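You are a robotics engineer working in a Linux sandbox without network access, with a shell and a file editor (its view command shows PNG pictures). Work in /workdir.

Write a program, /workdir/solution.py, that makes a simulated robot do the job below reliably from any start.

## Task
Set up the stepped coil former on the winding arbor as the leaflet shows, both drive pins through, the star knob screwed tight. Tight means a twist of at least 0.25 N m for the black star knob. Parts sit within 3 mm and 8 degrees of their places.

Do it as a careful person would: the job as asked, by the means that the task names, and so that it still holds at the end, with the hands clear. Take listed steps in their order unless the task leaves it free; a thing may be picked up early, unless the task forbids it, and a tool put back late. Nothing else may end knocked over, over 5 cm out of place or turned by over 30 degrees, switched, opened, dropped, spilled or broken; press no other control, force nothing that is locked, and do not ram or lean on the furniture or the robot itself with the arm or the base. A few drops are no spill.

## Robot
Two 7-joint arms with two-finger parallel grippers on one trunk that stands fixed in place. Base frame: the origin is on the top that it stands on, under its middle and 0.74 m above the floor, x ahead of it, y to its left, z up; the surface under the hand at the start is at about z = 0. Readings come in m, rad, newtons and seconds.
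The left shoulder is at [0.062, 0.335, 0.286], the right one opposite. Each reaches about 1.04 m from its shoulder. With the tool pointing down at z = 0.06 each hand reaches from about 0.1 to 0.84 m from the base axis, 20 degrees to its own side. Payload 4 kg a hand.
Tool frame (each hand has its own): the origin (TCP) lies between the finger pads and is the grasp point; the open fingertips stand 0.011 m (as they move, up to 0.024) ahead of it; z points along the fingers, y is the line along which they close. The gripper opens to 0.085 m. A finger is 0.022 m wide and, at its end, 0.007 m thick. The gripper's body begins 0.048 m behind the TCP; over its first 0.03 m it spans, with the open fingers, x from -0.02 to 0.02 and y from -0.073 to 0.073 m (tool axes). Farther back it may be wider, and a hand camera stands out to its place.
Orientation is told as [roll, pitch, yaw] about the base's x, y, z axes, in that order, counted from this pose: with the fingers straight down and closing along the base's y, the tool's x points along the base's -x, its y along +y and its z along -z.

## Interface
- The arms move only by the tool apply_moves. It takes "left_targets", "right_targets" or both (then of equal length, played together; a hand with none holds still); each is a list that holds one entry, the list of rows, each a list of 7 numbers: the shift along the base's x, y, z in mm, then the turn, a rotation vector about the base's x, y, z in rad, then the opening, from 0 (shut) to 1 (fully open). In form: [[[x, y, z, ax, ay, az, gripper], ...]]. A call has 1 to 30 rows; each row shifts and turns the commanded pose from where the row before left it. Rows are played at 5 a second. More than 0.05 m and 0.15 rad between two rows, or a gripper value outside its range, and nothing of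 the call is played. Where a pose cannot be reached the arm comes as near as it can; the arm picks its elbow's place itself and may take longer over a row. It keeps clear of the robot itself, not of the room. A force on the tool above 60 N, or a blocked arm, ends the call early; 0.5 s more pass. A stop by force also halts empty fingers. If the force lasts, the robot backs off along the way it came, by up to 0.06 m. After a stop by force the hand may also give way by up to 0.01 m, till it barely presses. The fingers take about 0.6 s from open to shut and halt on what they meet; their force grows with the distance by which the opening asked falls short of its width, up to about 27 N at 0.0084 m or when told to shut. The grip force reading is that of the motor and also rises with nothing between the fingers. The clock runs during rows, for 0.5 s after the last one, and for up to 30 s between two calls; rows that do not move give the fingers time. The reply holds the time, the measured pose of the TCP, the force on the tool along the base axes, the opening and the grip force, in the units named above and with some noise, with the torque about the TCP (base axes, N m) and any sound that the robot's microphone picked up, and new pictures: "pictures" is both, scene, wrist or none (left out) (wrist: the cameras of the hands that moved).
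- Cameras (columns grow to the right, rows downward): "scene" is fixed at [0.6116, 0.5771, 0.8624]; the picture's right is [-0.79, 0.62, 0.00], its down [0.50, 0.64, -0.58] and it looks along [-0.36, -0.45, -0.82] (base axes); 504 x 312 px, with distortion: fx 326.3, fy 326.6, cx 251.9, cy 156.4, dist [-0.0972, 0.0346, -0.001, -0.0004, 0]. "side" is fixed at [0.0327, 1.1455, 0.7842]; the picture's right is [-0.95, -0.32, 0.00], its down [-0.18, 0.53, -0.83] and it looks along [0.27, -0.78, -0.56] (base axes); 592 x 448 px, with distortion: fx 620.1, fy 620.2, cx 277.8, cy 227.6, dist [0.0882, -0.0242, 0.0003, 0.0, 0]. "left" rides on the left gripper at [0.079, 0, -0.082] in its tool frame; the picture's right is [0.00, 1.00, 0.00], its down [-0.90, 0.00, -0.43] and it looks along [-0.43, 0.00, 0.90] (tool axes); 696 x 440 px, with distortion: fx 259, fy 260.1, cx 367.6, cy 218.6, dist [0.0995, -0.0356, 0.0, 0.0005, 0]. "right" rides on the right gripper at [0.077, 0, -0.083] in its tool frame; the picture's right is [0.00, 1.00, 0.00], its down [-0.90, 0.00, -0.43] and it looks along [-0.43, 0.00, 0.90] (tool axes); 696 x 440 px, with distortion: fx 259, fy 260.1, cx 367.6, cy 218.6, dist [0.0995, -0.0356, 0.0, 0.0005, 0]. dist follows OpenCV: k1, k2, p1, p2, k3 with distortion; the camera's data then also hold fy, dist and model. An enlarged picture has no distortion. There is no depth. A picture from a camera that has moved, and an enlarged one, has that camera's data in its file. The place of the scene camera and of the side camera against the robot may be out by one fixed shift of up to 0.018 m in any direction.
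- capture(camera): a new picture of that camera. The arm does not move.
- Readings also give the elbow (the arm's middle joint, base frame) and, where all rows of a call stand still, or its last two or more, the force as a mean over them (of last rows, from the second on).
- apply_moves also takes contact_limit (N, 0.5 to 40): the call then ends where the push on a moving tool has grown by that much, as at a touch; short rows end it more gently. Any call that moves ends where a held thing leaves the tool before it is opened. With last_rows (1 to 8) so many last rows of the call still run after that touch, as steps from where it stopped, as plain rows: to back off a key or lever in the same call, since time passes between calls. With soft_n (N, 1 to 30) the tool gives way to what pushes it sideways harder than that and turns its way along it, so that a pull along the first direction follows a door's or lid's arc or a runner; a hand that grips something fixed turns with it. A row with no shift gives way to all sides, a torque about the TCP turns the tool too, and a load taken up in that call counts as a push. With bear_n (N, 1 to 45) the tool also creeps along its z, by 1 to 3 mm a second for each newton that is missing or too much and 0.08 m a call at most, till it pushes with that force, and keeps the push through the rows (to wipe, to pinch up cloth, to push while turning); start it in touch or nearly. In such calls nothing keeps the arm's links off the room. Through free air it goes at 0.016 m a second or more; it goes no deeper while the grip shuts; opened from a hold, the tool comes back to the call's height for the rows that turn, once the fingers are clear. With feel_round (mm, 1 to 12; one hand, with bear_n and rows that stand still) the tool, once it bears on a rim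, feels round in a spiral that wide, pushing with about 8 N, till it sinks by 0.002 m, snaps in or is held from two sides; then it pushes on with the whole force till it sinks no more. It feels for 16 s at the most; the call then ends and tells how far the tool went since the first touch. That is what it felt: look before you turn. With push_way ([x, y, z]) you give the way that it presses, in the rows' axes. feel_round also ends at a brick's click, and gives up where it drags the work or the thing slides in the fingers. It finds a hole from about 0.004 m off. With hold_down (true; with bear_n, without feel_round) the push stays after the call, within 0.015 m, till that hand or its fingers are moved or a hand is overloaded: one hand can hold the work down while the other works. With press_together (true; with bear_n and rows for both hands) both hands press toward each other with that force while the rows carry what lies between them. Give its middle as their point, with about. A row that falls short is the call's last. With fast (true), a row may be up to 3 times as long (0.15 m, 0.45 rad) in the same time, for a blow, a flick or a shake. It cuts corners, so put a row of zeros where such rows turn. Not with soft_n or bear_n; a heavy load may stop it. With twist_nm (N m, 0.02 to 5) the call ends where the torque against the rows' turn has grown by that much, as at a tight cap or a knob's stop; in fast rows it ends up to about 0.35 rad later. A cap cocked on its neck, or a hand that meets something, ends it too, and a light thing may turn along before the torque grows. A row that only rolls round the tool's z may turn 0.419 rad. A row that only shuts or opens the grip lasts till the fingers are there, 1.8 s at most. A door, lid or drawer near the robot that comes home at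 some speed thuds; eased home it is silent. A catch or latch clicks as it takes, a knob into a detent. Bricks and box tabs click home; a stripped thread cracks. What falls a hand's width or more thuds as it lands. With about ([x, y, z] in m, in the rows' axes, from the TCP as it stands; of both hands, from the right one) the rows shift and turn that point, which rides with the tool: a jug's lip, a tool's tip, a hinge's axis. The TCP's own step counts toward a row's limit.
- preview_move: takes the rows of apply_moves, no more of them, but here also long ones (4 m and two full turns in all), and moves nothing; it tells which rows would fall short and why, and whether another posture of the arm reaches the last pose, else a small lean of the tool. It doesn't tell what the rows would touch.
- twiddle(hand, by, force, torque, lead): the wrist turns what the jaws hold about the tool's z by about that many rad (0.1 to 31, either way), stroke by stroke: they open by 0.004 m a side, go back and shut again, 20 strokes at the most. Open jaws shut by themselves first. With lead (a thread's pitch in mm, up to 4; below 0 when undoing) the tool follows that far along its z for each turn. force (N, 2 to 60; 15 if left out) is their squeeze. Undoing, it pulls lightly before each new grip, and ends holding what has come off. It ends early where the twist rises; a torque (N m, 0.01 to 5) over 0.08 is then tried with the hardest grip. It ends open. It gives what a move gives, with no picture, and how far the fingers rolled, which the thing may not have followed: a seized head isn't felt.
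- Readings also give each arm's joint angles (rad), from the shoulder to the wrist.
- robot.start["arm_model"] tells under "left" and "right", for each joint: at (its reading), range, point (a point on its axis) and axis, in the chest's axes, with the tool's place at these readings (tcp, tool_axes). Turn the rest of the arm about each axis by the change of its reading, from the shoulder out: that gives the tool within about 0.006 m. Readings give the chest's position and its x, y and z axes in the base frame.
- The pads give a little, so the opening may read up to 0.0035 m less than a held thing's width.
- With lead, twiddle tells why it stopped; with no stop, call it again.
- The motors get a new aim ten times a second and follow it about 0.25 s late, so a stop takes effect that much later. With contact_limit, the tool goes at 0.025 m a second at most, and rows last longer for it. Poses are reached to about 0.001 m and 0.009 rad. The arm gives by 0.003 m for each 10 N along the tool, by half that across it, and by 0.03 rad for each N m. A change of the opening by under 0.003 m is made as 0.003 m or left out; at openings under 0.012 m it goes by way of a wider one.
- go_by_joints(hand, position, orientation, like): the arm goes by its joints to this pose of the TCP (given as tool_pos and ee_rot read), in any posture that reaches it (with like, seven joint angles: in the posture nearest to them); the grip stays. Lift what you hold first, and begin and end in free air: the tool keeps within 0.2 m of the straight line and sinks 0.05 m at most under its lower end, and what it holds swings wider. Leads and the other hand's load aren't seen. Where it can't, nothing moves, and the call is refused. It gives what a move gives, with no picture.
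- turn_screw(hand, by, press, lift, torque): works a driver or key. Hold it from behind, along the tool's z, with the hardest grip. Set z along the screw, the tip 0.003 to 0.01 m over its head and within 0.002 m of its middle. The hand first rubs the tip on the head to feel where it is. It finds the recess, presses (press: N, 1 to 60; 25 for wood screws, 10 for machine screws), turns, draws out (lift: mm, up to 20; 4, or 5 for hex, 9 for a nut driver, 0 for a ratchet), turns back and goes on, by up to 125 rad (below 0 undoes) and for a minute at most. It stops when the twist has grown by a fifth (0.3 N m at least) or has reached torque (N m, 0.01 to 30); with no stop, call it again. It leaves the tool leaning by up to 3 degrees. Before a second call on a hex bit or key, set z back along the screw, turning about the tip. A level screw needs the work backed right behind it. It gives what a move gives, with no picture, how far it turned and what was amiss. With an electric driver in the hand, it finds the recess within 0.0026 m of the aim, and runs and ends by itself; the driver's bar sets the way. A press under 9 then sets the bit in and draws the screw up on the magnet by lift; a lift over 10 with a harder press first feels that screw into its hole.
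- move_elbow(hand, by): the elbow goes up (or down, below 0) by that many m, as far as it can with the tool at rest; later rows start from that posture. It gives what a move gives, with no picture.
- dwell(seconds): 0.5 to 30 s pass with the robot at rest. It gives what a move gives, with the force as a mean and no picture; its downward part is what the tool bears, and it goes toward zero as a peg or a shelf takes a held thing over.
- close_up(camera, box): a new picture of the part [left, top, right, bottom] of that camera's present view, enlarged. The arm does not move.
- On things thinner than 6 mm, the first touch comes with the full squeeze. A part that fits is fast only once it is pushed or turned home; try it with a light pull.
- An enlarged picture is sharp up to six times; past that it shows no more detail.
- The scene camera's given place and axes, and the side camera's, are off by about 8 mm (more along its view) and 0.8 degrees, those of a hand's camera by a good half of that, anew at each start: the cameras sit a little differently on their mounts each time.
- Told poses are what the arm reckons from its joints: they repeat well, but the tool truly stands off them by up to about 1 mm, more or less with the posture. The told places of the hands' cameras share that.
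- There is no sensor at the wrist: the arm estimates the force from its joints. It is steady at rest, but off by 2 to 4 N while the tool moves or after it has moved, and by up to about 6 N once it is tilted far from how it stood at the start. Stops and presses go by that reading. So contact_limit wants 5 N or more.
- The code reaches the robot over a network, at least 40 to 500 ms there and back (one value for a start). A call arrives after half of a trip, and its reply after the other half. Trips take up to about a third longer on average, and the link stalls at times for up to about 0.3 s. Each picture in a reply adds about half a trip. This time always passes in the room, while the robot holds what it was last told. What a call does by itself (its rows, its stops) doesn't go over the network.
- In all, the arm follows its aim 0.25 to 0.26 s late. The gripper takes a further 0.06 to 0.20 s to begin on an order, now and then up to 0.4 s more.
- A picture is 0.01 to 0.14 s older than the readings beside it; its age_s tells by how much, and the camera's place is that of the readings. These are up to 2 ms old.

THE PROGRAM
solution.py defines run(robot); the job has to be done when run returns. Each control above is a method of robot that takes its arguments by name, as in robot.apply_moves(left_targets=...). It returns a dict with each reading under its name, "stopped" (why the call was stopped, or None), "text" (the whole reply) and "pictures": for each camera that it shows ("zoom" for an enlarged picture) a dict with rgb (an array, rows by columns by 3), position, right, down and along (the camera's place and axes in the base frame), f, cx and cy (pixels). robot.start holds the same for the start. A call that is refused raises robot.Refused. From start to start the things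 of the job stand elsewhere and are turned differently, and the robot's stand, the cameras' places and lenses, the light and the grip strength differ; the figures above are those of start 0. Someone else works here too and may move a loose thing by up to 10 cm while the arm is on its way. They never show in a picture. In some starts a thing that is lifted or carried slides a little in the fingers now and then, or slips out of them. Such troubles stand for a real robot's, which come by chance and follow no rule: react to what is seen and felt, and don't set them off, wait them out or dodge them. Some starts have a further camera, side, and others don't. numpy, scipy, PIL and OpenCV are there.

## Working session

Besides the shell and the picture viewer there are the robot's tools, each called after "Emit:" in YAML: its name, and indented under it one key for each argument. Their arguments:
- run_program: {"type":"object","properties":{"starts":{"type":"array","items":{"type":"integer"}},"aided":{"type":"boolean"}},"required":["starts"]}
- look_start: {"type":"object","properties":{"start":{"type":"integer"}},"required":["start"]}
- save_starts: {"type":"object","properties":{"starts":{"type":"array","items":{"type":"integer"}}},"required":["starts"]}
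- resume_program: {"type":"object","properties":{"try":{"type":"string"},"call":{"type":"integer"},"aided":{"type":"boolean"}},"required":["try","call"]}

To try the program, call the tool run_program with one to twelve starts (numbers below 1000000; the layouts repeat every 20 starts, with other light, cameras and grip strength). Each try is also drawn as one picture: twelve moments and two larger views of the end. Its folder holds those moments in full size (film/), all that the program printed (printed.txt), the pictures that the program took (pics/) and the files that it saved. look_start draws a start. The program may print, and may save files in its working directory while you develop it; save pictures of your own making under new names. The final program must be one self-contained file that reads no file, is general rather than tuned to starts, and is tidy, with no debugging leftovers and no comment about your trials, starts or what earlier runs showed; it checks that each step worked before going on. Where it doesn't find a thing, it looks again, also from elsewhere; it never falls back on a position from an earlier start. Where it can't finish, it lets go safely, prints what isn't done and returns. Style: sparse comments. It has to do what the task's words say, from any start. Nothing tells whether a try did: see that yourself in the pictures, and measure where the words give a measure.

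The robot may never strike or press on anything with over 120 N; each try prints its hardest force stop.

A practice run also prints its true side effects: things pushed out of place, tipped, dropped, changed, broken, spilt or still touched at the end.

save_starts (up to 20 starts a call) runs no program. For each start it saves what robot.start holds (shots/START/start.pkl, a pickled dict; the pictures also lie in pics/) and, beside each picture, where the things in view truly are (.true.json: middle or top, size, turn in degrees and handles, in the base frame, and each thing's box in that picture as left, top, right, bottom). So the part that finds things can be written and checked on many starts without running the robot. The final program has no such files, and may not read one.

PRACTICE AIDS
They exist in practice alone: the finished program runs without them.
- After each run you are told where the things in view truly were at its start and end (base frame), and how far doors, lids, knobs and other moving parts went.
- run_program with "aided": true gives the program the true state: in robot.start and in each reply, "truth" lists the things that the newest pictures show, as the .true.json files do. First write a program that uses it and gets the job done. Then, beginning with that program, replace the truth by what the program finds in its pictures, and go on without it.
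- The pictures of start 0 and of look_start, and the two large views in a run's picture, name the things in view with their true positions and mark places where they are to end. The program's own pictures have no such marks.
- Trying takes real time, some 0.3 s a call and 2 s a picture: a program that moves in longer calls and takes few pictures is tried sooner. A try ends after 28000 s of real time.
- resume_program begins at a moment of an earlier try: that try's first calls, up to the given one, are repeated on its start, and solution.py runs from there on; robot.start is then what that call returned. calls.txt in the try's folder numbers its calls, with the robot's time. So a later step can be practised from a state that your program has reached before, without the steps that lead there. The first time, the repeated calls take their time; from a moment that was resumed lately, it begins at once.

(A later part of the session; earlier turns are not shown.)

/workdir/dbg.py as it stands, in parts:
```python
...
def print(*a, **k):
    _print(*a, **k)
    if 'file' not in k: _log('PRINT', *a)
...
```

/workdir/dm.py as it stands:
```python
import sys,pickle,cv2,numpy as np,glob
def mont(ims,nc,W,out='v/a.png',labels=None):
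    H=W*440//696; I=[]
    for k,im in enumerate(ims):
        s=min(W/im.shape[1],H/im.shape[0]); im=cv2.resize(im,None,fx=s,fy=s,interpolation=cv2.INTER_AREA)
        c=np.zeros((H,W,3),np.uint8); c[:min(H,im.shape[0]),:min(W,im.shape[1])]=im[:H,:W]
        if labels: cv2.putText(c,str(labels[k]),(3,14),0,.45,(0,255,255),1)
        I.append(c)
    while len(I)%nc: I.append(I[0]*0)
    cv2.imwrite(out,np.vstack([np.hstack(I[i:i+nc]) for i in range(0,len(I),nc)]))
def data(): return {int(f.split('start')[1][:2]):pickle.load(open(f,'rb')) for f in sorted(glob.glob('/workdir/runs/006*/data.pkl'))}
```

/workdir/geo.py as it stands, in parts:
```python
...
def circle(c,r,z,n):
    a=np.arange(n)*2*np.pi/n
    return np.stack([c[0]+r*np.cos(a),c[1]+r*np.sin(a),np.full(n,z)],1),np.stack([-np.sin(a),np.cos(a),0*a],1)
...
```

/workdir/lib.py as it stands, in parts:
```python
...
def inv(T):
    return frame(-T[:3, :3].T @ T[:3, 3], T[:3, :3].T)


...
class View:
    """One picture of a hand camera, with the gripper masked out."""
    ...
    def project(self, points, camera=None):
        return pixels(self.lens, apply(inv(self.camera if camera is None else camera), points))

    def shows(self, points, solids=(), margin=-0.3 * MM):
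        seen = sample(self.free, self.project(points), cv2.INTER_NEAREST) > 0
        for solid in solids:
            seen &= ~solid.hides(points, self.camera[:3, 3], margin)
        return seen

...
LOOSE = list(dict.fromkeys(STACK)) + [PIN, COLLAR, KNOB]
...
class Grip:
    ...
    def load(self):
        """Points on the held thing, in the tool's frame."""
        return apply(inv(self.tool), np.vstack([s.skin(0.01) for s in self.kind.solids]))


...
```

```bash
cd /workdir/runs/013_start21 && grep -v "  look" log.txt | cut -c1-230 | head -120
```

```text
[11|35]     fit spot_arbor winding arbor 0.88 d [ 1.  -0.9 -1.3] [-0.5  0.1  0. ] -> [314.   34.    4.7] y-0.0 l0.5 err [-5.8 -5.6  4.2] 90.0
[11|35]     fit spot_arbor winding arbor 0.99 d [-0. -0.  0.] [0.  0.  0.6] -> [314.   34.    4.7] y90.0 l0.5 err [-5.8 -5.6  4.2] -0.0
[13|41]     fit spot_arbor winding arbor 0.83 d [-0.2 -0.5 -1.5] [0.  0.5 0. ] -> [311.8  44.4   4.5] y0.0 l0.5 err [-7.7  4.3  4. ] -90.0
[13|41]     fit spot_arbor winding arbor 0.99 d [0. 0. 0.] [ 0.  -0.   0.3] -> [311.8  44.4   4.5] y89.7 l0.6 err [-7.6  4.3  4. ] -0.3
[15|46]     fit spot_arbor winding arbor 0.88 d [ 0.3  0.4 -1.4] [0.5 0.3 0. ] -> [321.3  49.3   4.6] y0.0 l0.6 err [1.6 8.8 4.1] -90.0
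[15|46]     fit spot_arbor winding arbor 0.95 d [0. 0. 0.] [ 0.  -0.   0.6] -> [321.3  49.3   4.7] y90.0 l0.6 err [1.6 8.7 4.2] -0.0
[15|46] calibrate right [319.8  40.7   0. ] y90.0 l0.0 fix [5.5 1.3 5.7] [-0.1  9.8  2.3] cpu 0.5
[20|63]     fit spot_arbor winding arbor 0.88 d [0.  0.4 0.4] [-0.3 -0.1  0. ] -> [317.8  39.    0.4] y0.0 l0.4 err [-2.3 -0.6 -0.2] -90.0
[20|63]     fit spot_arbor winding arbor 0.99 d [-0.  0.  0.] [0.  0.  0.9] -> [317.8  39.    0.4] y90.3 l0.4 err [-2.2 -0.6 -0.1] 0.3
[22|68]     fit spot_arbor winding arbor 0.79 d [-0.2 -0.2  0.5] [ 0.1 -0.3  0. ] -> [319.6  38.4   0.5] y-0.0 l0.3 err [-0.7 -1.6  0. ] 90.0
[22|68]     fit spot_arbor winding arbor 0.90 d [-0. -0.  0.] [-0.1  0.   1.1] -> [319.6  38.4   0.5] y90.5 l0.4 err [-0.8 -1.6  0. ] 0.5
[24|74]     fit spot_arbor winding arbor 0.86 d [0.3 0.2 0.5] [ 0.4 -0.   0. ] -> [321.1  39.8   0.5] y-0.0 l0.4 err [ 1.1 -0.6 -0. ] 90.0
[24|74]     fit spot_arbor winding arbor 0.94 d [ 0. -0.  0.] [-0.  -0.   0.9] -> [321.1  39.8   0.5] y90.3 l0.5 err [ 1.  -0.6  0. ] 0.3
[24|74] calibrate left [319.3  39.9   0. ] y90.3 l0.0 fix [-1.2  1.4  1.1] [0.3 5.8 3.7] cpu 0.5
[24|74] notice lpl(225,257,16|0.9) lpl(319,399,16|0.7) lbl(173,-19,0|1.1) mbl(130,97,0|1.1) mpl(225,410,0|0.8) sbl(461,-252,0|1.2) spl(315,255,16|0.6) dpi(401,-112,4|0.7) dpi(400,-156,4|0.7) bco(276,-220,0|1.0) skn(355,-227,0|0.6)
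[24|74] plan large cheek plate [224.8 257.4  16. ] y88.3 l0.0 right spin 3.1 tilt 0.42 off 0 gap 0.020 roll 0 mounts True cpu 0.4
[29|100] notice lpl(319,401,16|0.9) lpl(224,260,16|0.9) lbl(173,-19,0|0.0) mbl(130,97,0|0.0) mpl(228,404,16|1.0) sbl(461,-252,0|0.0) spl(314,257,16|0.8) dpi(401,-112,4|0.0) dpi(400,-156,4|0.0) bco(276,-220,0|0.0) skn(355,-227,0|0.
[29|100] plan large cheek plate [224.2 260.   16. ] y88.3 l0.0 right spin 3.1 tilt 0.42 off 0 gap 0.020 roll 0 mounts True cpu 0.3
[33|107]     fit measure large cheek plate 0.81 d [-0.3 -0.7  0.1] [-0.3 -0.  -0.1] -> [224.9 259.7  16.1] y88.3 l0.3 err [-0.1  0.7 -0.4] 0.3
[33|107]     fit measure large cheek plate 0.80 d [ 0. -0.  0.] [0. 0. 0.] -> [224.9 259.6  16. ] y88.3 l0.0 err [-0.1  0.6 -0.5] 0.3
[35|111] creep right off [ 0.9 -0.3 -0.3] F [-0.4 -1.6 -0.2] None cpu 0.0
[41|123]     fit sight_arbor winding arbor 0.93 d [ 1.3 -1.1  0.6] [0. 0. 0.] -> [320.4  41.2   0.6] y90.1 l0.0 err [0.4 1.2 0.1] 0.1
[44|127]     fit check_load large cheek plate 0.85 d [ 0.2 -0.3 -0.2] [-0.2  0.1  0.3] -> [321.2  42.  121.2] y-89.5 l0.3 err [ 0.2  1.  -0.3] 0.5
[49|135]   call apply_moves stopped in row 13 (right hand): the force on the tool changed by as much as was asked; the commanded pose now lies on the row's line, as far along as the tool got []
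[50|137] creep right off [-0.3 -0.4 53.1] F [ 0.1 -0.4  0.1] stopped in row 13 (right hand): the force on the tool changed by as much as was asked; the commanded pose now lies on the row's line, as far along as the tool got cpu 0.
[55|144]     fit sight_arbor winding arbor 0.94 d [-0.   0.2 -0.4] [0. 0. 0.] -> [320.2  41.2   0.2] y90.1 l0.0 err [ 0.2  1.2 -0.3] 0.1
[58|148]     fit check_load large cheek plate 0.88 d [ 0. -0. -0.] [-0.1 -0.   0. ] -> [321.7  41.3 121.7] y-90.0 l0.2 err [-0.3  1.3  0.2] -0.0
[63|159] creep right off [-0.4 -0.3 -1.2] F [ 1.   0.3 -1.1] None cpu 0.0
[68|166]     fit is_seated large cheek plate 0.87 d [-0.1  0.  -0.2] [-0.1  0.1  0.2] -> [320.2  41.3  22. ] y-89.6 l0.1 err [ 0.2  1.3 -0.5] 0.4
[68|166] is_seated large cheek plate True cpu 0.0
[68|166] plan large former block [172.7 -19.1   0. ] y128.6 l0.0 right spin 3.1 tilt 0.42 off 0 gap 0.020 roll 0 mounts True cpu 0.2
[72|172] notice lpl(319,401,16|0.0) lbl(172,-19,0|1.2) mbl(130,98,0|1.2) mpl(228,404,16|0.0) sbl(461,-252,0|0.0) spl(314,257,16|0.0) dpi(401,-112,4|0.0) dpi(400,-156,4|0.0) bco(276,-220,0|0.0) skn(355,-227,0|0.0) cpu 0.7
[72|172] plan large former block [172.5 -18.6   0. ] y128.5 l0.0 right spin 3.1 tilt 0.42 off 0 gap 0.020 roll 0 mounts True cpu 0.2
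[76|177]     fit measure large former block 1.00 d [-0.5 -0.3  0.2] [ 0.  -0.1 -0. ] -> [173.  -18.8   0.2] y128.5 l0.1 err [0.  1.2 0.2] 0.5
[76|177]     fit measure large former block 1.00 d [-0. -0.  0.] [0. 0. 0.] -> [173.  -18.8   0. ] y128.5 l0.0 err [0.  1.2 0. ] 0.5
[77|180] creep right off [-0.1  0.4 -0. ] F [ 0.5  0.  -0.5] None cpu 0.0
[83|189]     fit sight_arbor winding arbor 0.93 d [ 0.2 -0.1  0.3] [0. 0. 0.] -> [320.3  41.4   0.5] y90.1 l0.0 err [ 0.3  1.4 -0. ] 0.1
[86|193]     fit check_load large former block 0.94 d [ 1.2 -0.3  0.2] [ 0.3 -0.3  0.1] -> [321.5  40.3 122.2] y-89.7 l0.6 err [0.5 1.3 0.2] 0.3
[91|201]   call apply_moves stopped in row 13 (right hand): the force on the tool changed by as much as was asked; the commanded pose now lies on the row's line, as far along as the tool got []
[92|203] creep right off [-0.5 -0.6 51.3] F [-0.7 -0.2 -1.2] stopped in row 13 (right hand): the force on the tool changed by as much as was asked; the commanded pose now lies on the row's line, as far along as the tool got cpu 0.
[97|210]     fit sight_arbor winding arbor 0.93 d [-0.2  0.  -0. ] [0. 0. 0.] -> [320.3  41.2   0.5] y90.1 l0.0 err [ 0.3  1.2 -0. ] 0.1
[100|214]     fit check_load large former block 0.96 d [ 0.  0. -0.] [ 0.  -0.1  0. ] -> [320.6  42.  121.9] y-89.7 l0.1 err [0.7 1.  0.9] 0.3
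[105|225] creep right off [-0.5 -0.3 -0.5] F [-0.5 -0.7 -0.2] None cpu 0.0
[110|231]     fit is_seated large former block 0.94 d [-0.4 -0.1  0.4] [-0.4  0.1  0. ] -> [320.3  41.5  27.8] y-89.8 l0.4 err [0.3 1.5 0.8] 0.2
[110|231] is_seated large former block True cpu 0.0
[110|231] plan large cheek plate [318.5 401.4  16. ] y88.4 l0.0 left spin 3.1 tilt 0.33 off 0.007 gap 0.020 roll 0 mounts True cpu 0.3
[116|254] notice lpl(319,400,16|0.9) mbl(130,98,0|0.0) mpl(229,403,16|1.0) sbl(461,-252,0|0.0) spl(315,256,16|0.9) dpi(401,-112,4|0.0) dpi(400,-156,4|0.0) bco(276,-220,0|0.0) skn(355,-227,0|0.0) cpu 2.0
[116|254] plan large cheek plate [318.8 400.5  16. ] y88.5 l0.0 left spin 3.1 tilt 0.33 off 0.007 gap 0.020 roll 0 mounts True cpu 0.1
[120|261]     fit measure large cheek plate 0.82 d [-0.9 -0.2  0.2] [-0.1 -0.  -0. ] -> [319.  399.6  16.2] y88.5 l0.1 err [-1.  -0.4 -0.3] 0.5
[120|261]     fit measure large cheek plate 0.82 d [ 0. -0.  0.] [0. 0. 0.] -> [319.  399.6  16. ] y88.5 l0.0 err [-1.  -0.4 -0.5] 0.5
[124|267] creep left off [-1.1 -0.   0.6] F [ 0.6 -0.5  2.9] None cpu 0.0
[130|286]     fit sight_arbor winding arbor 0.99 d [-1.1  0.5 -0.4] [0. 0. 0.] -> [319.8  40.    0.1] y90.1 l0.0 err [-0.2  0.  -0.4] 0.1
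[133|290]     fit check_load large cheek plate 0.93 d [-0.7 -0.2 -1.4] [-0.1 -1.9  0.2] -> [320.2  40.1 119.5] y90.7 l1.9 err [-0.8  0.  -0. ] 0.7
[135|292]     fit check_load large cheek plate 0.94 d [-0. -0.  0.] [ 0.2  0.  -0. ] -> [319.2  40.5 121.7] y90.1 l0.4 err [-0.8 -0.5  0.2] 0.1
[140|302] creep left off [-0.1 -0.4  1.4] F [ 2.1 -2.2 -0.2] None cpu 0.0
[145|308]     fit is_seated large cheek plate 0.96 d [-0.   0.4  0. ] [0.1 0.2 1. ] -> [319.4  40.   41.1] y91.2 l0.2 err [-0.6  0.  -0.4] 0.2
[145|308] is_seated large cheek plate True cpu 0.0
[145|308] plan medium former block [129.9  98.    0. ] y94.2 l0.0 right spin 3.1 tilt 0 off 0 gap 0.020 roll 0 mounts True cpu 0.1
[150|321] notice mbl(130,97,0|1.4) mpl(229,403,16|0.0) sbl(461,-252,0|0.0) spl(315,256,16|0.0) dpi(401,-112,4|0.0) dpi(400,-156,4|0.0) bco(276,-220,0|0.0) skn(355,-227,0|0.0) cpu 0.7
[150|321] plan medium former block [129.9  97.5   0. ] y94.1 l0.0 right spin 3.1 tilt 0 off 0 gap 0.020 roll 0 mounts True cpu 0.1
[154|327]     fit measure medium former block 1.00 d [-0.1 -0.5  0.5] [-0.  -0.2  0. ] -> [130.5  97.4   0.5] y94.1 l0.2 err [-0.6  0.4  0.5] 0.1
[154|327]     fit measure medium former block 1.00 d [-0.  0.  0.] [0. 0. 0.] -> [130.4  97.1   0. ] y94.1 l0.0 err [-0.6  0.1  0. ] 0.1
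[157|332] creep right off [ 0.7 -0.6 -0.3] F [ 1.4 -0.7  0.2] None cpu 0.0
[160|337]   call apply_moves stopped in row 6 (right hand): the held thing left the tool; the commanded pose is now the measured one []
[161|339] PRINT Trying again: the medium former block slipped out of the fingers.
[164|346] notice mpl(229,403,16|0.0) sbl(461,-252,0|1.2) spl(315,256,16|0.0) dpi(401,-112,4|0.0) dpi(400,-156,4|0.0) bco(276,-220,0|1.0) skn(355,-228,0|0.4) cpu 1.5
[167|354] notice mpl(225,410,0|0.8) sbl(461,-252,0|0.0) spl(315,255,16|0.7) dpi(401,-112,4|0.0) dpi(400,-156,4|0.0) bco(276,-220,0|0.0) skn(355,-228,0|0.0) cpu 3.0
[170|366] notice mbl(117,96,0|1.0) mpl(225,410,0|0.0) sbl(460,-252,0|1.1) spl(315,255,16|0.0) dpi(400,-112,4|0.8) dpi(400,-156,4|0.7) bco(276,-220,0|0.0) skn(355,-228,0|0.0) cpu 1.8
[170|366] plan medium former block [117.   95.9   0. ] y112.2 l0.0 right spin 3.1 tilt 0 off 0 gap 0.020 roll 0 mounts True cpu 6.6
[173|372] notice mbl(117,96,0|1.3) mpl(225,410,0|0.0) sbl(460,-252,0|0.0) spl(315,255,16|0.0) dpi(400,-112,4|0.0) dpi(400,-156,4|0.0) bco(276,-220,0|0.0) skn(355,-228,0|0.0) cpu 0.8
[173|372] plan medium former block [117.2  95.9   0. ] y111.9 l0.0 right spin 3.1 tilt 0 off 0 gap 0.020 roll 0 mounts True cpu 0.1
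[177|378]     fit measure medium former block 0.97 d [-0.4 -0.6  0.2] [-0.1 -0.2 -0. ] -> [117.9  95.7   0.2] y111.9 l0.2 err [-0.1  0.7  0.2] -0.1
[177|378]     fit measure medium former block 0.97 d [-0.  0.  0.] [0. 0. 0.] -> [117.9  95.6   0. ] y111.9 l0.0 err [-0.1  0.6  0. ] -0.1
[179|382] creep right off [-0.  -0.6  0.2] F [ 1.  -0.1  0. ] None cpu 0.0
[185|392]     fit sight_arbor winding arbor 0.93 d [ 0.6 -0.2 -0.1] [0. 0. 0.] -> [320.   40.7  -0.1] y90.1 l0.0 err [ 0.   0.7 -0.6] 0.1
[188|395]     fit check_load medium former block 0.91 d [-0.2 -0.3 -0.6] [ 0.1  0.1 -0. ] -> [320.9  40.8 120.6] y-89.5 l0.3 err [-0.2  0.8 -0.4] 0.5
[193|405] creep right off [-0.4  0.2  0.5] F [-2.  -0.7  1.1] None cpu 0.0
[198|411]     fit is_seated medium former block 0.94 d [-0.8  0.   1. ] [-0.2  0.3 -0.1] -> [320.1  41.4  46.9] y-90.0 l0.3 err [0.1 1.4 0.9] 0.0
[198|411] is_seated medium former block True cpu 0.0
[198|411] PRINT Trying again: the hands cannot get at the medium cheek plate.
[201|418] notice sbl(461,-252,0|1.2) spl(315,255,16|0.0) dpi(400,-112,4|0.0) dpi(400,-156,4|0.0) bco(275,-220,0|1.0) skn(355,-228,0|0.4) cpu 1.2
[204|426] notice mpl(225,410,0|0.7) sbl(461,-252,0|0.0) spl(315,255,16|0.7) dpi(400,-112,4|0.0) dpi(400,-156,4|0.0) bco(275,-220,0|0.0) skn(355,-228,0|0.0) cpu 2.3
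[204|426] PRINT Trying again: the hands cannot get at the medium cheek plate.
[207|436] notice sbl(461,-252,0|1.2) spl(315,255,16|0.0) dpi(400,-112,4|0.0) dpi(400,-156,4|0.0) bco(275,-220,0|1.0) skn(355,-228,0|0.4) cpu 1.2
[210|444] notice mpl(229,401,16|0.7) sbl(461,-252,0|0.0) spl(315,255,16|0.7) dpi(400,-112,4|0.0) dpi(400,-156,4|0.0) bco(275,-220,0|0.0) skn(355,-228,0|0.0) cpu 1.9
[210|444] plan medium cheek plate [229.  401.2  16. ] y88.3 l0.0 right spin 3.1 tilt 0.33 off 0 gap 0.020 roll 0 mounts True cpu 3.6
[215|459] notice mpl(228,404,16|0.9) sbl(461,-252,0|0.0) spl(314,257,16|0.8) dpi(400,-112,4|0.0) dpi(400,-156,4|0.0) bco(275,-220,0|0.0) skn(355,-228,0|0.0) cpu 1.1
[215|459] plan medium cheek plate [228.1 403.9  16. ] y88.2 l0.0 right spin 3.1 tilt 0.33 off 0 gap 0.020 roll 0 mounts True cpu 0.2
[219|465]     fit measure medium cheek plate 0.85 d [-0.4 -0.8 -0.2] [-0.4  0.1  0.2] -> [228.9 403.4  15.8] y88.3 l0.5 err [-1.1  0.4 -0.7] 0.3
[219|465]     fit measure medium cheek plate 0.80 d [-0. -0.  0.] [0. 0. 0.] -> [228.9 403.4  16. ] y88.3 l0.0 err [-1.1  0.4 -0.5] 0.3
[223|471] creep right off [ 0.4 -0.4  0. ] F [ 1.3 -0.8  0.8] None cpu 0.0
[225|475]   call apply_moves stopped in row 3 (right hand): the held thing left the tool; the commanded pose is now the measured one []
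[226|476] PRINT Trying again: the medium cheek plate slipped out of the fingers.
[229|485] notice sbl(461,-253,0|1.2) spl(314,257,16|0.0) dpi(400,-156,4|0.8) dpi(400,-112,4|0.0) bco(275,-220,0|1.1) skn(355,-228,0|0.4) cpu 1.1
[232|493] notice mpl(230,401,16|0.8) sbl(461,-253,0|0.0) spl(315,255,16|0.6) dpi(400,-156,4|0.0) dpi(400,-112,4|0.0) bco(275,-220,0|0.0) skn(355,-228,0|0.0) cpu 1.8
[232|493] plan medium cheek plate [230.  401.1  16. ] y88.7 l0.0 right spin 3.1 tilt 0.33 off 0 gap 0.020 roll 0 mounts True cpu 3.3
[237|507] notice mpl(229,404,16|0.9) sbl(461,-253,0|0.0) spl(314,257,16|0.9) dpi(400,-156,4|0.0) dpi(400,-112,4|0.0) bco(275,-220,0|0.0) skn(355,-228,0|0.0) cpu 1.1
[237|507] plan medium cheek plate [229.4 403.8  16. ] y88.7 l0.0 right spin 3.1 tilt 0.33 off 0 gap 0.020 roll 0 mounts True cpu 0.2
[241|513]     fit measure medium cheek plate 0.85 d [-0.4 -0.7  0. ] [-0.3  0.   0. ] -> [230.1 403.3  16. ] y88.7 l0.3 err [-0.9  1.3 -0.5] -0.3
[241|513]     fit measure medium cheek plate 0.85 d [-0.  0.  0.] [0. 0. 0.] -> [230.1 403.3  16. ] y88.7 l0.0 err [-0.9  1.3 -0.5] -0.3
[243|517] creep right off [ 0.3  0.2 -0.7] F [-0.2  0.3 -0.7] None cpu 0.0
[249|529]     fit sight_arbor winding arbor 0.96 d [ 0.7 -0.3  0.4] [0. 0. 0.] -> [320.3  41.4   0.3] y90.1 l0.0 err [ 0.3  1.4 -0.2] 0.1
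[252|533]     fit check_load medium cheek plate 0.94 d [ 0.8 -0.3  0.2] [-0.3 -0.4 -0. ] -> [319.9  41.  122. ] y-89.5 l0.6 err [-0.1  1.   0.5] 0.5
[257|542] creep right off [-0.6 -0.7 -0.5] F [-0.2 -3.6 -0.2] None cpu 0.0
[262|548]     fit is_seated medium cheek plate 0.71 d [-0.1 -0.1  0.4] [ 0.9 -0.1 -0. ] -> [320.2  41.5  60.7] y-89.9 l0.9 err [0.1 1.5 0.2] 0.1
[262|548] is_seated medium cheek plate True cpu 0.0
[262|548] plan small former block [ 461.3 -252.5    0. ] y86.6 l0.0 right spin 3.1 tilt 0 off 0 gap 0.020 roll 0 mounts True cpu 0.1
[267|555] notice sbl(462,-252,0|1.6) spl(314,257,16|0.0) dpi(400,-156,4|1.0) dpi(400,-112,4|0.0) bco(275,-220,0|0.0) skn(356,-228,0|0.9) cpu 0.2
[267|555] plan small former block [ 461.5 -252.4    0. ] y86.5 l0.0 right spin 3.1 tilt 0 off 0 gap 0.020 roll 0 mounts True cpu 0.1
[271|560]     fit measure small former block 1.00 d [-0.5 -0.5  0.5] [ 0.  -0.3  0. ] -> [ 462.  -252.9    0.5] y86.5 l0.3 err [1.  1.  0.5] 0.5
[271|560]     fit measure small former block 1.00 d [-0.1 -0.   0. ] [0. 0. 0.] -> [ 461.9 -253.2    0. ] y86.5 l0.0 err [0.9 0.8 0. ] 0.5
[275|567] creep right off [ 0.2 -0.1  0.4] F [ 0.1 -0.1 -0.3] None cpu 0.0
[281|577]     fit sight_arbor winding arbor 0.92 d [-0.5  0.2 -0.3] [0. 0. 0.] -> [320.1  40.8  -0. ] y90.1 l0.0 err [ 0.1  0.8 -0.5] 0.1
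[284|580]     fit check_load small former block 0.89 d [ 0.1 -0.3 -0.5] [0.3 0.  0.3] -> [320.3  40.6 121.1] y-89.9 l0.2 err [0.3 0.6 0.1] 0.1
[289|588]   call apply_moves stopped in row 13 (right hand): the force on the tool changed by as much as was asked; the commanded pose now lies on the row's line, as far along as the tool got []
[290|590] creep right off [-0.6  0.2 14.2] F [-0.3  0.1 -0.2] stopped in row 13 (right hand): the force on the tool changed by as much as was asked; the commanded pose now lies on the row's line, as far along as the tool got cpu 0
[295|597]     fit sight_arbor winding arbor 0.96 d [0. 0. 0.] [0. 0. 0.] -> [320.1  40.9   0. ] y90.1 l0.0 err [ 0.1  0.9 -0.5] 0.1
[298|600]     fit check_load small former block 0.93 d [-0.1  0.   0.1] [ 0.1  0.1 -0.1] -> [320.8  40.8 121.9] y-89.9 l0.2 err [-0.2  0.8 -0.1] 0.1
[302|607] creep right off [-0.4 -0.4 -0.3] F [-0.7 -0.8  0.6] None cpu 0.0
[307|614]     fit is_seated small former block 0.94 d [-0.4  0.1  0.7] [-0.2  0.3 -0. ] -> [320.1  41.3  65.7] y-89.9 l0.3 err [0.2 1.3 0.7] 0.1
```

View /workdir/runs/013_start21/film.png

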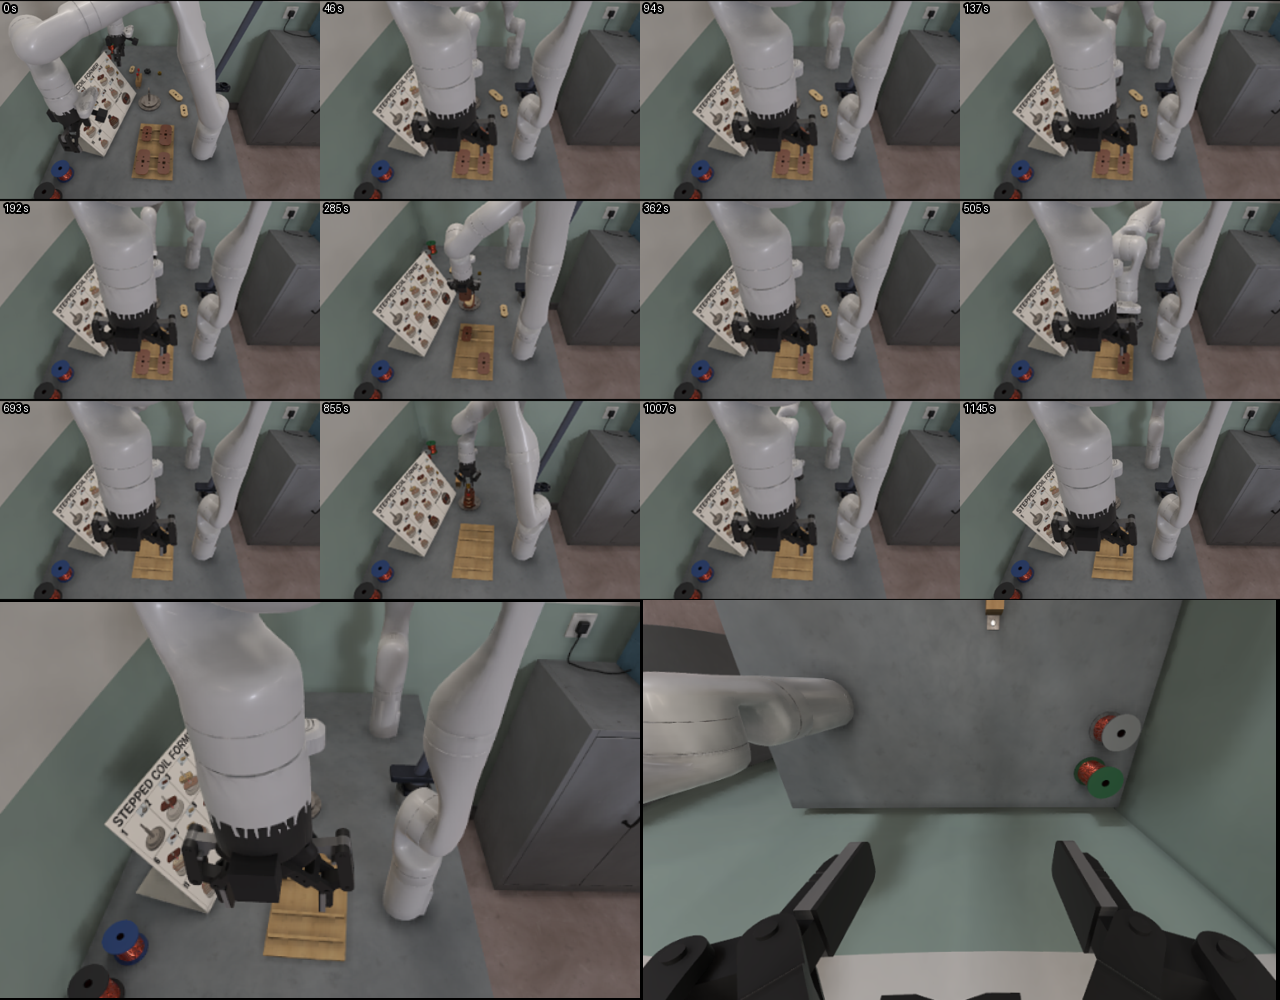

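```bash
cd /workdir/runs/013_start21 && grep -v "  look\|notice" log.txt | cut -c1-200 | tail -n +108 | grep -v "^.\{0,12\} twiddle 3" ; ls *.jpg | tail -22 | tr '\n' ' '; cat > /workdir/m.py <<'E'
import sys,cv2,glob
from dm import mont
d=sys.argv[1]; fs=[f for n in sys.argv[4:] for f in sorted(glob.glob(f'/workdir/runs/{d}/v{int(n):03d}*.pkl'))]
import pickle,os
ims=[cv2.imread(f[:-3]+'jpg') if os.path.exists(f[:-3]+'jpg') and not os.environ.get('RAW') else cv2.imdecode(pickle.load(open(f,'rb'))['pic']['rgb'],1)[:,:,::-1] for f in fs]
mont(ims,int(sys.argv[2]),int(sys.argv[3]),'/workdir/v/a.png',[f.split('/')[-1][:-4] for f in fs])
E
```

```text
[320|637] creep left off [ 0.1 -0.4  0.6] F [-1.1  0.4  1.7] None cpu 0.0
[326|647]     fit sight_arbor winding arbor 0.99 d [-0.7  0.1  0.1] [0. 0. 0.] -> [320.   40.2   0.1] y90.1 l0.0 err [-0.   0.2 -0.4] 0.1
[329|650]     fit check_load small cheek plate 0.91 d [-0.1 -0.1 -0.9] [-0.  -0.1  0.3] -> [319.1  41.  120.7] y90.6 l0.5 err [-0.9 -0.   0.2] 0.6
[334|658] creep left off [-0.2  0.3  0.5] F [-1.   0.8  0.6] None cpu 0.0
[339|664]     fit is_seated small cheek plate 0.75 d [-0.4  0.5  1. ] [0.3 0.5 0.3] -> [319.5  39.8  80.2] y90.5 l0.7 err [-0.5 -0.2  0.7] 0.5
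[339|664] is_seated small cheek plate True cpu 0.0
[339|664] plan drive pin [ 400.3 -112.4    4. ] y0.0 l0.0 right spin 3.1 tilt 0 off 0 gap 0.020 roll 0 mounts True cpu 0.1
[344|681] plan drive pin [ 401.1 -112.9    4. ] y0.0 l0.0 right spin 3.1 tilt 0 off 0 gap 0.020 roll 0 mounts True cpu 0.1
[348|685]     fit measure drive pin 0.89 d [ 0.3 -0.2  0. ] [0. 0. 0.] -> [ 401.4 -113.1    4. ] y0.0 l0.0 err [ 0.4 -0.1  0. ] -90.0
[352|692] creep right off [-0.8 -0.6  0. ] F [-0.6 -0.4 -0.4] None cpu 0.0
[358|704]     fit sight_arbor winding arbor 0.99 d [ 0.6  0.1 -0.2] [0. 0. 0.] -> [319.9  40.8  -0.1] y90.1 l0.0 err [-0.1  0.8 -0.6] 0.1
[358|704]     fit sight_arbor small cheek plate 0.85 d [ 0.  -0.1 -0.1] [0.  0.  0.1] -> [320.   40.8  78.8] y90.3 l0.0 err [-0.   0.8 -0.7] 0.3
[361|707]     fit check_load drive pin 0.64 d [-2.  -1.1  1.1] [-0.4  1.  -0. ] -> [320.3  64.7  90.8] y-89.4 l1.2 err [-0.5  2.8  0.8] 89.6
[363|708]     fit check_load drive pin 0.72 d [ 0.8 -0.3 -0.6] [-0.3 -0.3 -0. ] -> [320.   61.6  89. ] y-89.9 l0.6 err [ 0.4  1.6 -0. ] -89.9
[368|718] creep right off [0.1 0.1 0. ] F [-1.  -0.6  1.7] None cpu 0.0
[373|724]     fit is_seated drive pin 1.00 d [-0.   0.4  0.8] [-0.3 -0.2  0. ] -> [320.3  61.9  14.8] y-89.7 l0.4 err [-0.5  1.   0.8] -89.7
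[373|724] is_seated drive pin True cpu 0.0
[373|724] plan drive pin [ 400.3 -155.9    4. ] y0.0 l0.0 right spin 3.7 tilt 0 off 0 gap 0.020 roll 0 mounts True cpu 0.1
[377|730] plan drive pin [ 400.4 -155.8    4. ] y0.0 l0.0 right spin 3.7 tilt 0 off 0 gap 0.020 roll 0 mounts True cpu 0.1
[381|734]     fit measure drive pin 0.96 d [ 0.3 -0.5  0. ] [0. 0. 0.] -> [ 400.7 -156.3    4. ] y0.0 l0.0 err [0.7 0.7 0. ] -90.0
[385|741] creep right off [-0.8  0.4  0.3] F [-1.5 -0.6  0. ] None cpu 0.0
[391|751]     fit sight_arbor winding arbor 1.00 d [0.2 0.2 0.1] [0. 0. 0.] -> [319.7  41.    0.1] y90.1 l0.0 err [-0.3  1.  -0.4] 0.1
[391|751]     fit sight_arbor small cheek plate 0.70 d [-0.3 -0.1  0. ] [ 0.   0.  -0.2] -> [319.8  40.6  79.1] y89.9 l0.0 err [-0.2  0.6 -0.4] -0.1
[394|754]     fit check_load drive pin 0.76 d [ 1.9 -0.1 -0.2] [ 0.1 -1.2  0. ] -> [319.8  17.8  89.6] y-89.8 l1.3 err [-0.3 -0.2 -0.4] -59.8
[396|756]     fit check_load drive pin 0.88 d [ 1.6 -0.1  0. ] [-0.1 -1.3 -0. ] -> [320.2  19.   90.5] y-90.3 l1.1 err [ 0.3 -0.3  0.5] -59.3
[398|758]     fit check_load drive pin 0.92 d [ 1.  -0.   0.8] [-0.  -1.1 -0. ] -> [321.   18.5  90.3] y-89.8 l1.1 err [-0.2 -0.7  1.3] -59.8
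[400|760]     fit check_load drive pin 0.94 d [ 1.3 -0.1  0.4] [-0.  -1.2 -0. ] -> [319.7  18.4  90.2] y-90.3 l1.3 err [-0.  -0.6  1.2] -59.3
[405|766]   call apply_moves stopped in row 4 (right hand): the force on the tool changed by as much as was asked; the commanded pose now lies on the row's line, as far along as the tool got []
[406|768] creep right off [ 0.3  0.3 70.6] F [-0.1 -0.1  0.7] stopped in row 4 (right hand): the force on the tool changed by as much as was asked; the commanded pose now lies on the row's line, as fa
[411|774]     fit sight_arbor winding arbor 0.99 d [-0.  -0.2  0. ] [0. 0. 0.] -> [319.9  40.9   0.1] y90.1 l0.0 err [-0.1  0.9 -0.4] 0.1
[411|774]     fit sight_arbor small cheek plate 0.77 d [-0.1 -0.1  0.2] [ 0.   0.  -0.1] -> [320.   40.9  79.3] y90.0 l0.0 err [ 0.   0.9 -0.2] 0.0
[414|778]     fit check_load drive pin 0.73 d [-0.4 -0.4 -0.4] [-0.3  0.6 -0. ] -> [319.8  20.8  89.4] y-89.9 l0.6 err [-0.1 -0.6  0.4] -59.9
[419|784]   call apply_moves stopped in row 4 (right hand): the force on the tool changed by as much as was asked; the commanded pose now lies on the row's line, as far along as the tool got []
[420|786] creep right off [-0.5  0.4 69.9] F [ 0.1 -2.   0.3] stopped in row 4 (right hand): the force on the tool changed by as much as was asked; the commanded pose now lies on the row's line, as fa
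[425|792]     fit sight_arbor winding arbor 1.00 d [-0.1  0.   0.1] [0. 0. 0.] -> [319.9  40.8   0.3] y90.1 l0.0 err [-0.1  0.8 -0.2] 0.1
[425|792]     fit sight_arbor small cheek plate 0.72 d [-0.1 -0.1  0.2] [ 0.   0.  -0.1] -> [320.   40.8  79.5] y90.1 l0.0 err [-0.   0.8 -0. ] 0.1
[428|796]     fit check_load drive pin 0.73 d [ 0.6 -0.1 -0.2] [-0.1 -0.3 -0. ] -> [321.1  19.4  90. ] y-89.9 l0.6 err [ 0.2 -0.2 -0. ] -59.9
[433|805] creep right off [ 0.1 -0.4 -0.1] F [-0.2 -0.8  1.5] None cpu 0.0
[438|811]     fit is_seated drive pin 1.00 d [0.1 0.5 0.6] [-0.2 -0.1  0. ] -> [320.5  19.6  14.9] y-89.9 l0.2 err [-0.4  0.7  0.9] -58.9
[438|811] is_seated drive pin True cpu 0.1
[438|811] plan brass collar [ 276.2 -220.     0. ] y0.0 l0.0 left spin 2.1 tilt 0 off 0 gap 0.020 roll 0 mounts True cpu 0.1
[443|827] plan brass collar [ 275.2 -221.3    0. ] y0.0 l0.0 left spin 2.1 tilt 0 off 0 gap 0.020 roll 0 mounts True cpu 0.1
[447|832]     fit measure brass collar 1.00 d [-0.8  0.3  0. ] [0. 0. 0.] -> [ 274.4 -221.     0. ] y0.0 l0.0 err [-0.6  0.   0. ] -77.0
[450|837] creep left off [0.2 0.7 0.1] F [ 0.3 -0.9  0.9] None cpu 0.0
[456|848]     fit sight_arbor winding arbor 0.93 d [-0.9  0.1 -0.1] [0. 0. 0.] -> [319.7  39.9   0.1] y90.1 l0.0 err [-0.3 -0.1 -0.4] 0.1
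[459|851]     fit check_load brass collar 0.98 d [-1.4 -0.1 -0.1] [-0.1 -0.1 -0. ] -> [319.5  39.  121.7] y90.1 l0.1 err [-0.6  0.   0.7] 43.1
[464|858] creep left off [-0.  -0.7  0.4] F [-0.5 -1.4  0.6] None cpu 0.0
[469|865]     fit is_seated brass collar 1.00 d [0.1 0.4 0.3] [-0.  -0.1 -0. ] -> [319.3  40.   84.4] y90.1 l0.1 err [-0.7  0.   0.4] 43.1
[469|865] is_seated brass collar True cpu 0.1
[469|865] plan star knob [ 355.  -228.5    0. ] y52.9 l0.0 right spin 2.1 tilt 0 off 0 gap 0.020 roll 0 mounts True cpu 0.0
[474|882] plan star knob [ 356.  -228.1    0. ] y52.6 l0.0 right spin 2.1 tilt 0 off 0 gap 0.020 roll 0 mounts True cpu 0.0
[478|886]     fit measure star knob 0.94 d [-0.5 -0.2  0. ] [0.  0.  0.4] -> [ 355.8 -228.6    0. ] y53.0 l0.0 err [0.8 0.4 0. ] -60.0
[480|890] creep right off [0.1 0.6 0.6] F [-1.1  0.8  0.8] None cpu 0.0
[486|904]     fit sight_arbor winding arbor 0.95 d [ 1.  -0.3  0.2] [0. 0. 0.] -> [320.   40.9   0.3] y90.1 l0.0 err [ 0.   0.9 -0.2] 0.1
[489|907]     fit check_load star knob 1.00 d [ 0.7 -0.3 -0.7] [-0.3  0.3  0.1] -> [320.2  40.6 120.2] y-40.3 l0.5 err [0.3 0.6 0.2] 59.7
[494|914] creep right off [-0.5  0.2  0. ] F [ 0.3 -0.4  0.9] None cpu 0.0
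[519|1117]   call twiddle the twist at the wrist rose to the torque asked for []
[519|1117]   twiddle 1.606 3 [319.3  41.4 134.5] [0.698, 0.571, -0.396, 1.738, 0.286, 0.883, 0.239] [-0.2, -1.3, 1.9]
[521|1133]   call twiddle the twist at the wrist rose to the torque asked for []
[521|1133]   twiddle 0.192 2 [319.2  41.1 134.4] [0.607, 0.604, -0.541, 1.728, 0.389, 0.92, 0.695] [0.4, 0.7, 0.9]
[526|1139]     fit is_seated star knob 0.93 d [ 0.1 -0.2 -0.6] [-0.1 -0.1 -0.4] -> [320.1  40.6  99.7] y-22.8 l0.1 err [ 0.1  0.6 -0.3] -59.8
[526|1139] is_seated star knob True cpu 0.1
[526|1139] PRINT The coil former is set up and the knob is tight.
v068_check_load.jpg v069_check_load.jpg v070_is_seated.jpg v072_take.jpg v073_sight_arbor.jpg v074_check_load.jpg v075_check_load.jpg v076_check_load.jpg v077_check_load.jpg v078_sight_arbor.jpg v079_check_load.jpg v080_sight_arbor.jpg v081_check_load.jpg v082_is_seated.jpg v084_take.jpg v085_sight_arbor.jpg v086_check_load.jpg v087_is_seated.jpg v089_take.jpg v090_sight_arbor.jpg v091_check_load.jpg v092_is_seated.jpg 
```

```bash
cd /workdir && python m.py 013_start21 3 600 68 74 77 73 86 92; grep twiddle runs/013_start21/log.txt | cut -c1-150 | head -8
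```

```text
[495|923]   twiddle 3.002 2 [319.7  40.9 139.4] [1.255, 0.543, 0.426, 1.756, -0.262, 0.897, -1.29] [0.6, 0.5, 0.9]
[497|938]   twiddle 3.002 2 [318.9  41.1 138.7] [1.136, 0.531, 0.244, 1.745, -0.138, 0.885, -1.408] [0.6, 0.1, 0.6]
[499|954]   twiddle 3.002 2 [320.1  41.1 137.8] [1.084, 0.529, 0.175, 1.744, -0.098, 0.88, -1.445] [0.1, 0.9, 0.9]
[501|970]   twiddle 3.002 2 [318.9  41.4 137.5] [1.077, 0.529, 0.162, 1.742, -0.091, 0.881, -1.443] [0.0, -0.8, 0.1]
[503|985]   twiddle 3.002 2 [320.   40.7 137.4] [1.07, 0.529, 0.157, 1.744, -0.093, 0.878, -1.452] [0.7, -0.8, 0.3]
[505|1001]   twiddle 3.002 2 [318.8  41.3 137.1] [1.065, 0.527, 0.148, 1.747, -0.091, 0.871, -1.447] [-0.4, -0.3, 0.7]
[507|1016]   twiddle 3.002 2 [320.3  40.2 136.3] [1.059, 0.531, 0.148, 1.745, -0.093, 0.873, -1.449] [0.2, -0.1, 1.8]
[509|1032]   twiddle 3.002 2 [320.   40.4 136.2] [1.065, 0.531, 0.148, 1.745, -0.082, 0.873, -1.454] [0.8, 0.5, 1.4]
```

View /workdir/v/a.png

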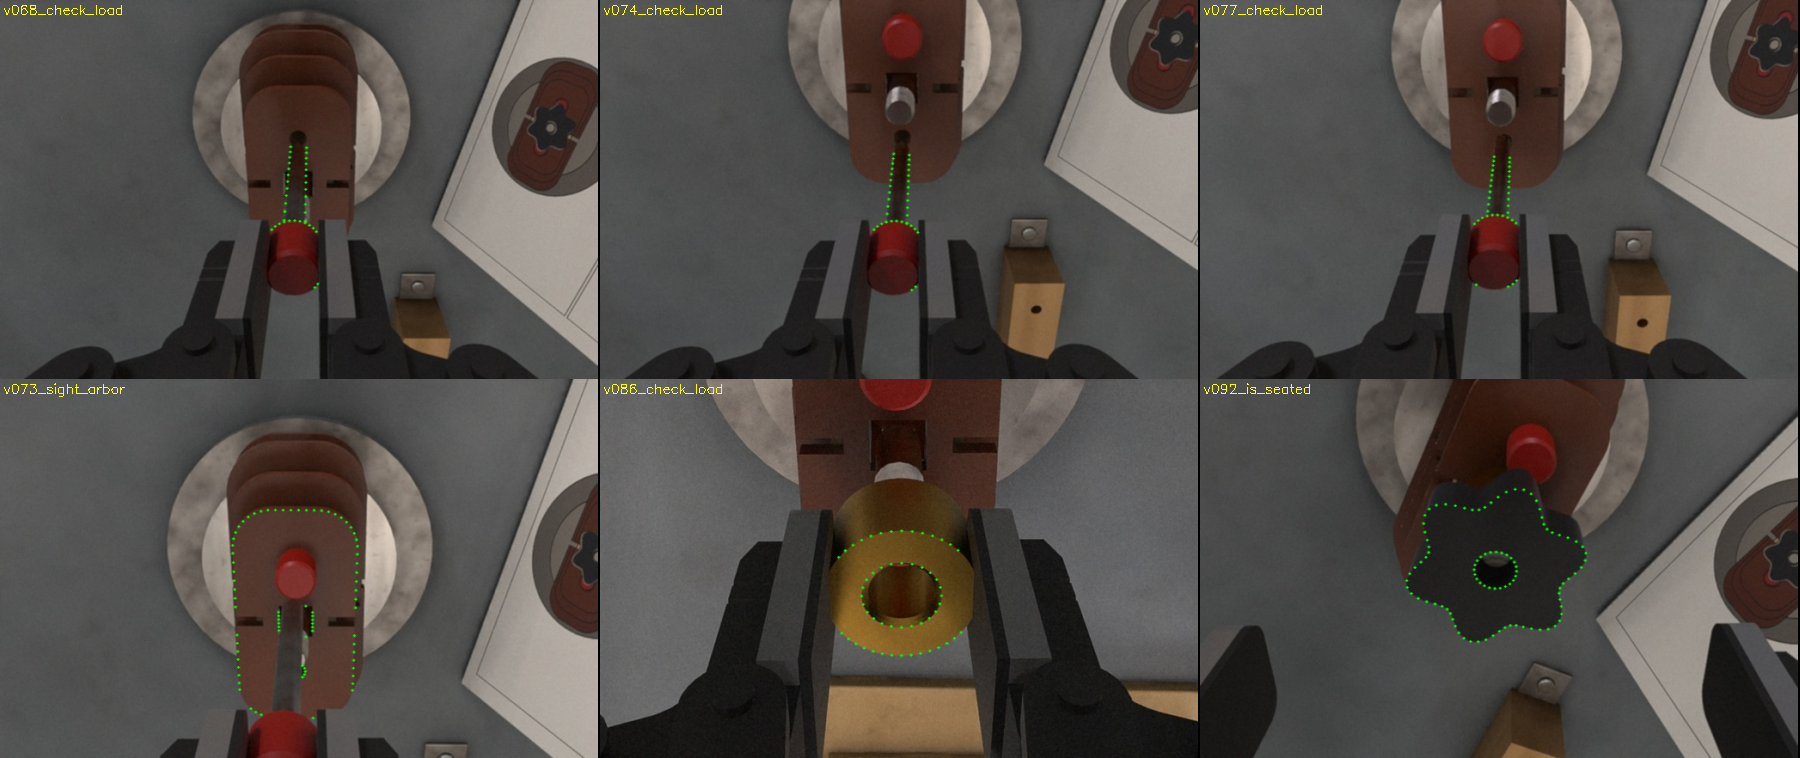

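```bash
cd /workdir && cat > dv.py <<'E'
from lib import *
import pickle,glob
from dm import mont
np.set_printoptions(precision=2,suppress=True,linewidth=170)
KINDS={k.name:k for k in LOOSE}
def load(run,n):
    f=glob.glob(f'/workdir/runs/{run}*/v{n:03d}*.pkl')[0]; d=pickle.load(open(f,'rb'))
    d['pic']['rgb']=cv2.imdecode(d['pic']['rgb'],1); v=View(d['pic'],d['fix'],d['tool'],d['opening'],d['grey']); v.d=d; v.name=f.split('/')[-1][:-4]
    return v
def draw(v,E,solids=(),s=1,col=(0,255,0),im=None,gain=1):
    if im is None: im=cv2.resize(np.clip(v.rgb*gain,0,255).astype(np.uint8)[:,:,::-1],None,fx=s,fy=s,interpolation=cv2.INTER_CUBIC)
    if len(E):
      E=E[v.shows(E[:,:3],solids)]
      for u in v.project(E[:,:3]): cv2.circle(im,tuple(np.round(((u+.5)*s-.5)*16).astype(int).tolist()),14,col,-1,cv2.LINE_AA,4)
    return im
def crop(v,p,r,s=1,im=None,gain=1):
    if im is None: im=draw(v,[],s=s,gain=gain)
    u=(v.project(np.array(p))*s).astype(int); r*=s
    return im[max(0,u[1]-r):u[1]+r,max(0,u[0]-r):u[0]+r]
E
python - <<'E'
from dv import *
ims=[];L=[]
for n in (67,68,73,74,78,80):
    v=load('013',n); P=v.tool@inv(v.d['hold'][1]); print(v.name,v.rgb.shape,v.lens['f'],P[:3,3])
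    ims.append(crop(v,P[:3,3],45,4,gain=1.8)); L.append(v.name)
mont(ims,3,560,labels=L)
E
```

```text
v067_sight_arbor (441, 696, 3) 787.3 [0.32 0.07 0.13]
v068_check_load (441, 696, 3) 553.9 [0.32 0.06 0.09]
v073_sight_arbor (441, 696, 3) 782.4 [0.32 0.07 0.13]
v074_check_load (441, 696, 3) 553.9 [0.32 0.02 0.09]
v078_sight_arbor (441, 696, 3) 777.0 [0.32 0.05 0.14]
v080_sight_arbor (441, 696, 3) 782.4 [0.32 0.06 0.14]
```

View /workdir/v/a.png

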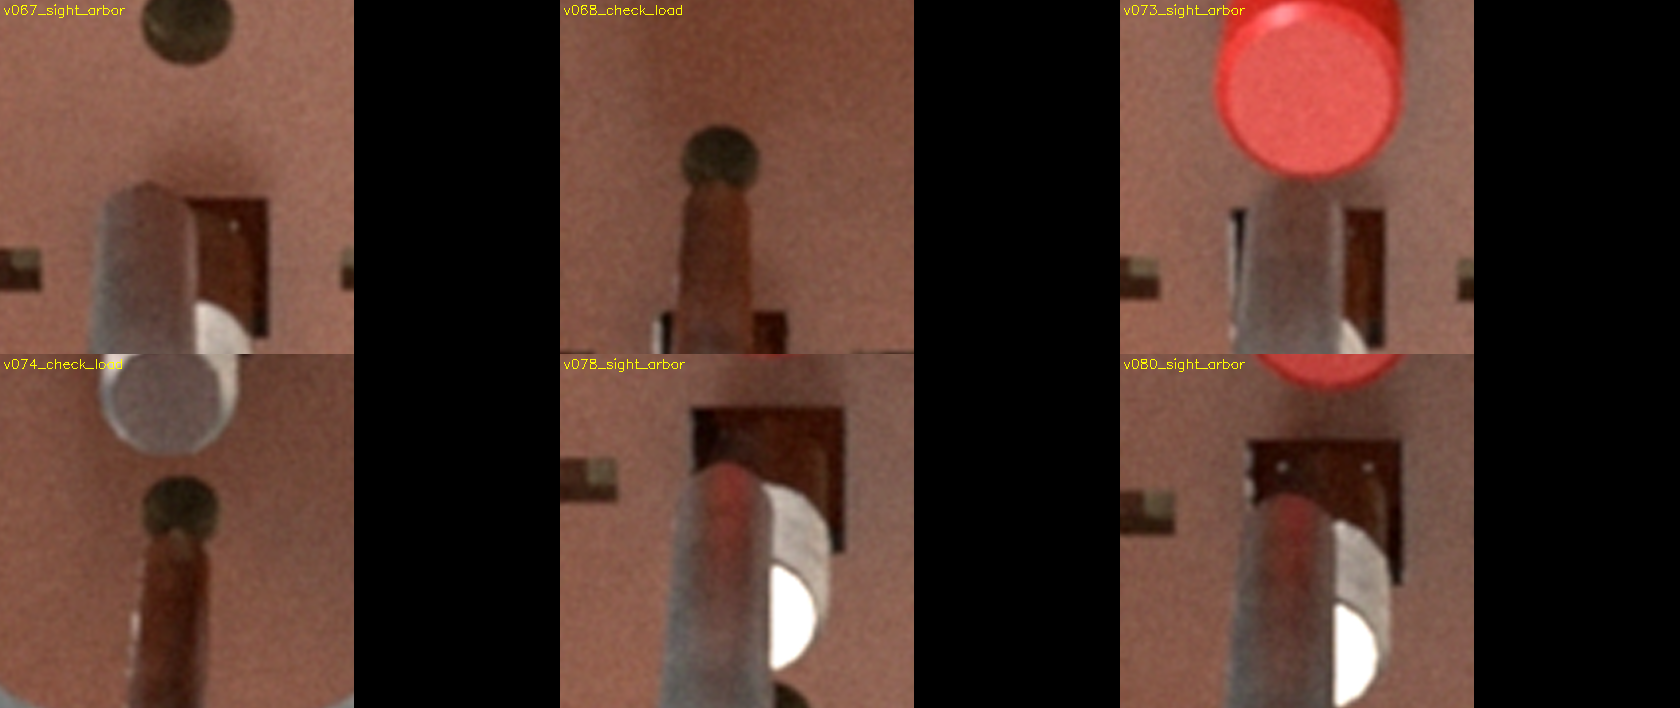

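```bash
cd /workdir && sed -n 352,358p runs/013_start21/calls.txt; cat > exp4.py <<'E'

import pickle
def run(robot):
    out=[]; r=robot.start
    def go(p):
        nonlocal r
        d=(np.array(p)-r['right_tool_pos'])*1e3; n=int(np.linalg.norm(d)/30)+1
        r=robot.apply_moves(right_targets=[[[*(d/n).tolist(),0,0,0,0]]*n+[[0]*7]],pictures='none')
    print(r['right_tool_pos'],r['right_ee_rot'])
    go((r['right_tool_pos'][0],r['right_tool_pos'][1],.24))
    for p in ((.25,-.1,.24),(.25,-.1,.15),(.2,-.1,.12),(.27,.3,.2),(.27,.3,.15)):
        go(p)
        for box in ((308,150,428,270),(268,130,468,360)):
            z=robot.close_up(camera='right',box=list(box)); out.append((z['pictures']['zoom'],z['truth'],{k:v for k,v in r.items() if k.startswith('right')}))
        go((p[0],p[1],.24))
    pickle.dump(out,open('out.pkl','wb'))
E
cat lib.py exp4.py > solution.py
```

```text
352 691.9 s apply_moves
353 693.3 s apply_moves
354 695.5 s apply_moves
355 697.8 s apply_moves
356 702.1 s go_by_joints
357 703.5 s apply_moves
358 703.9 s close_up
```

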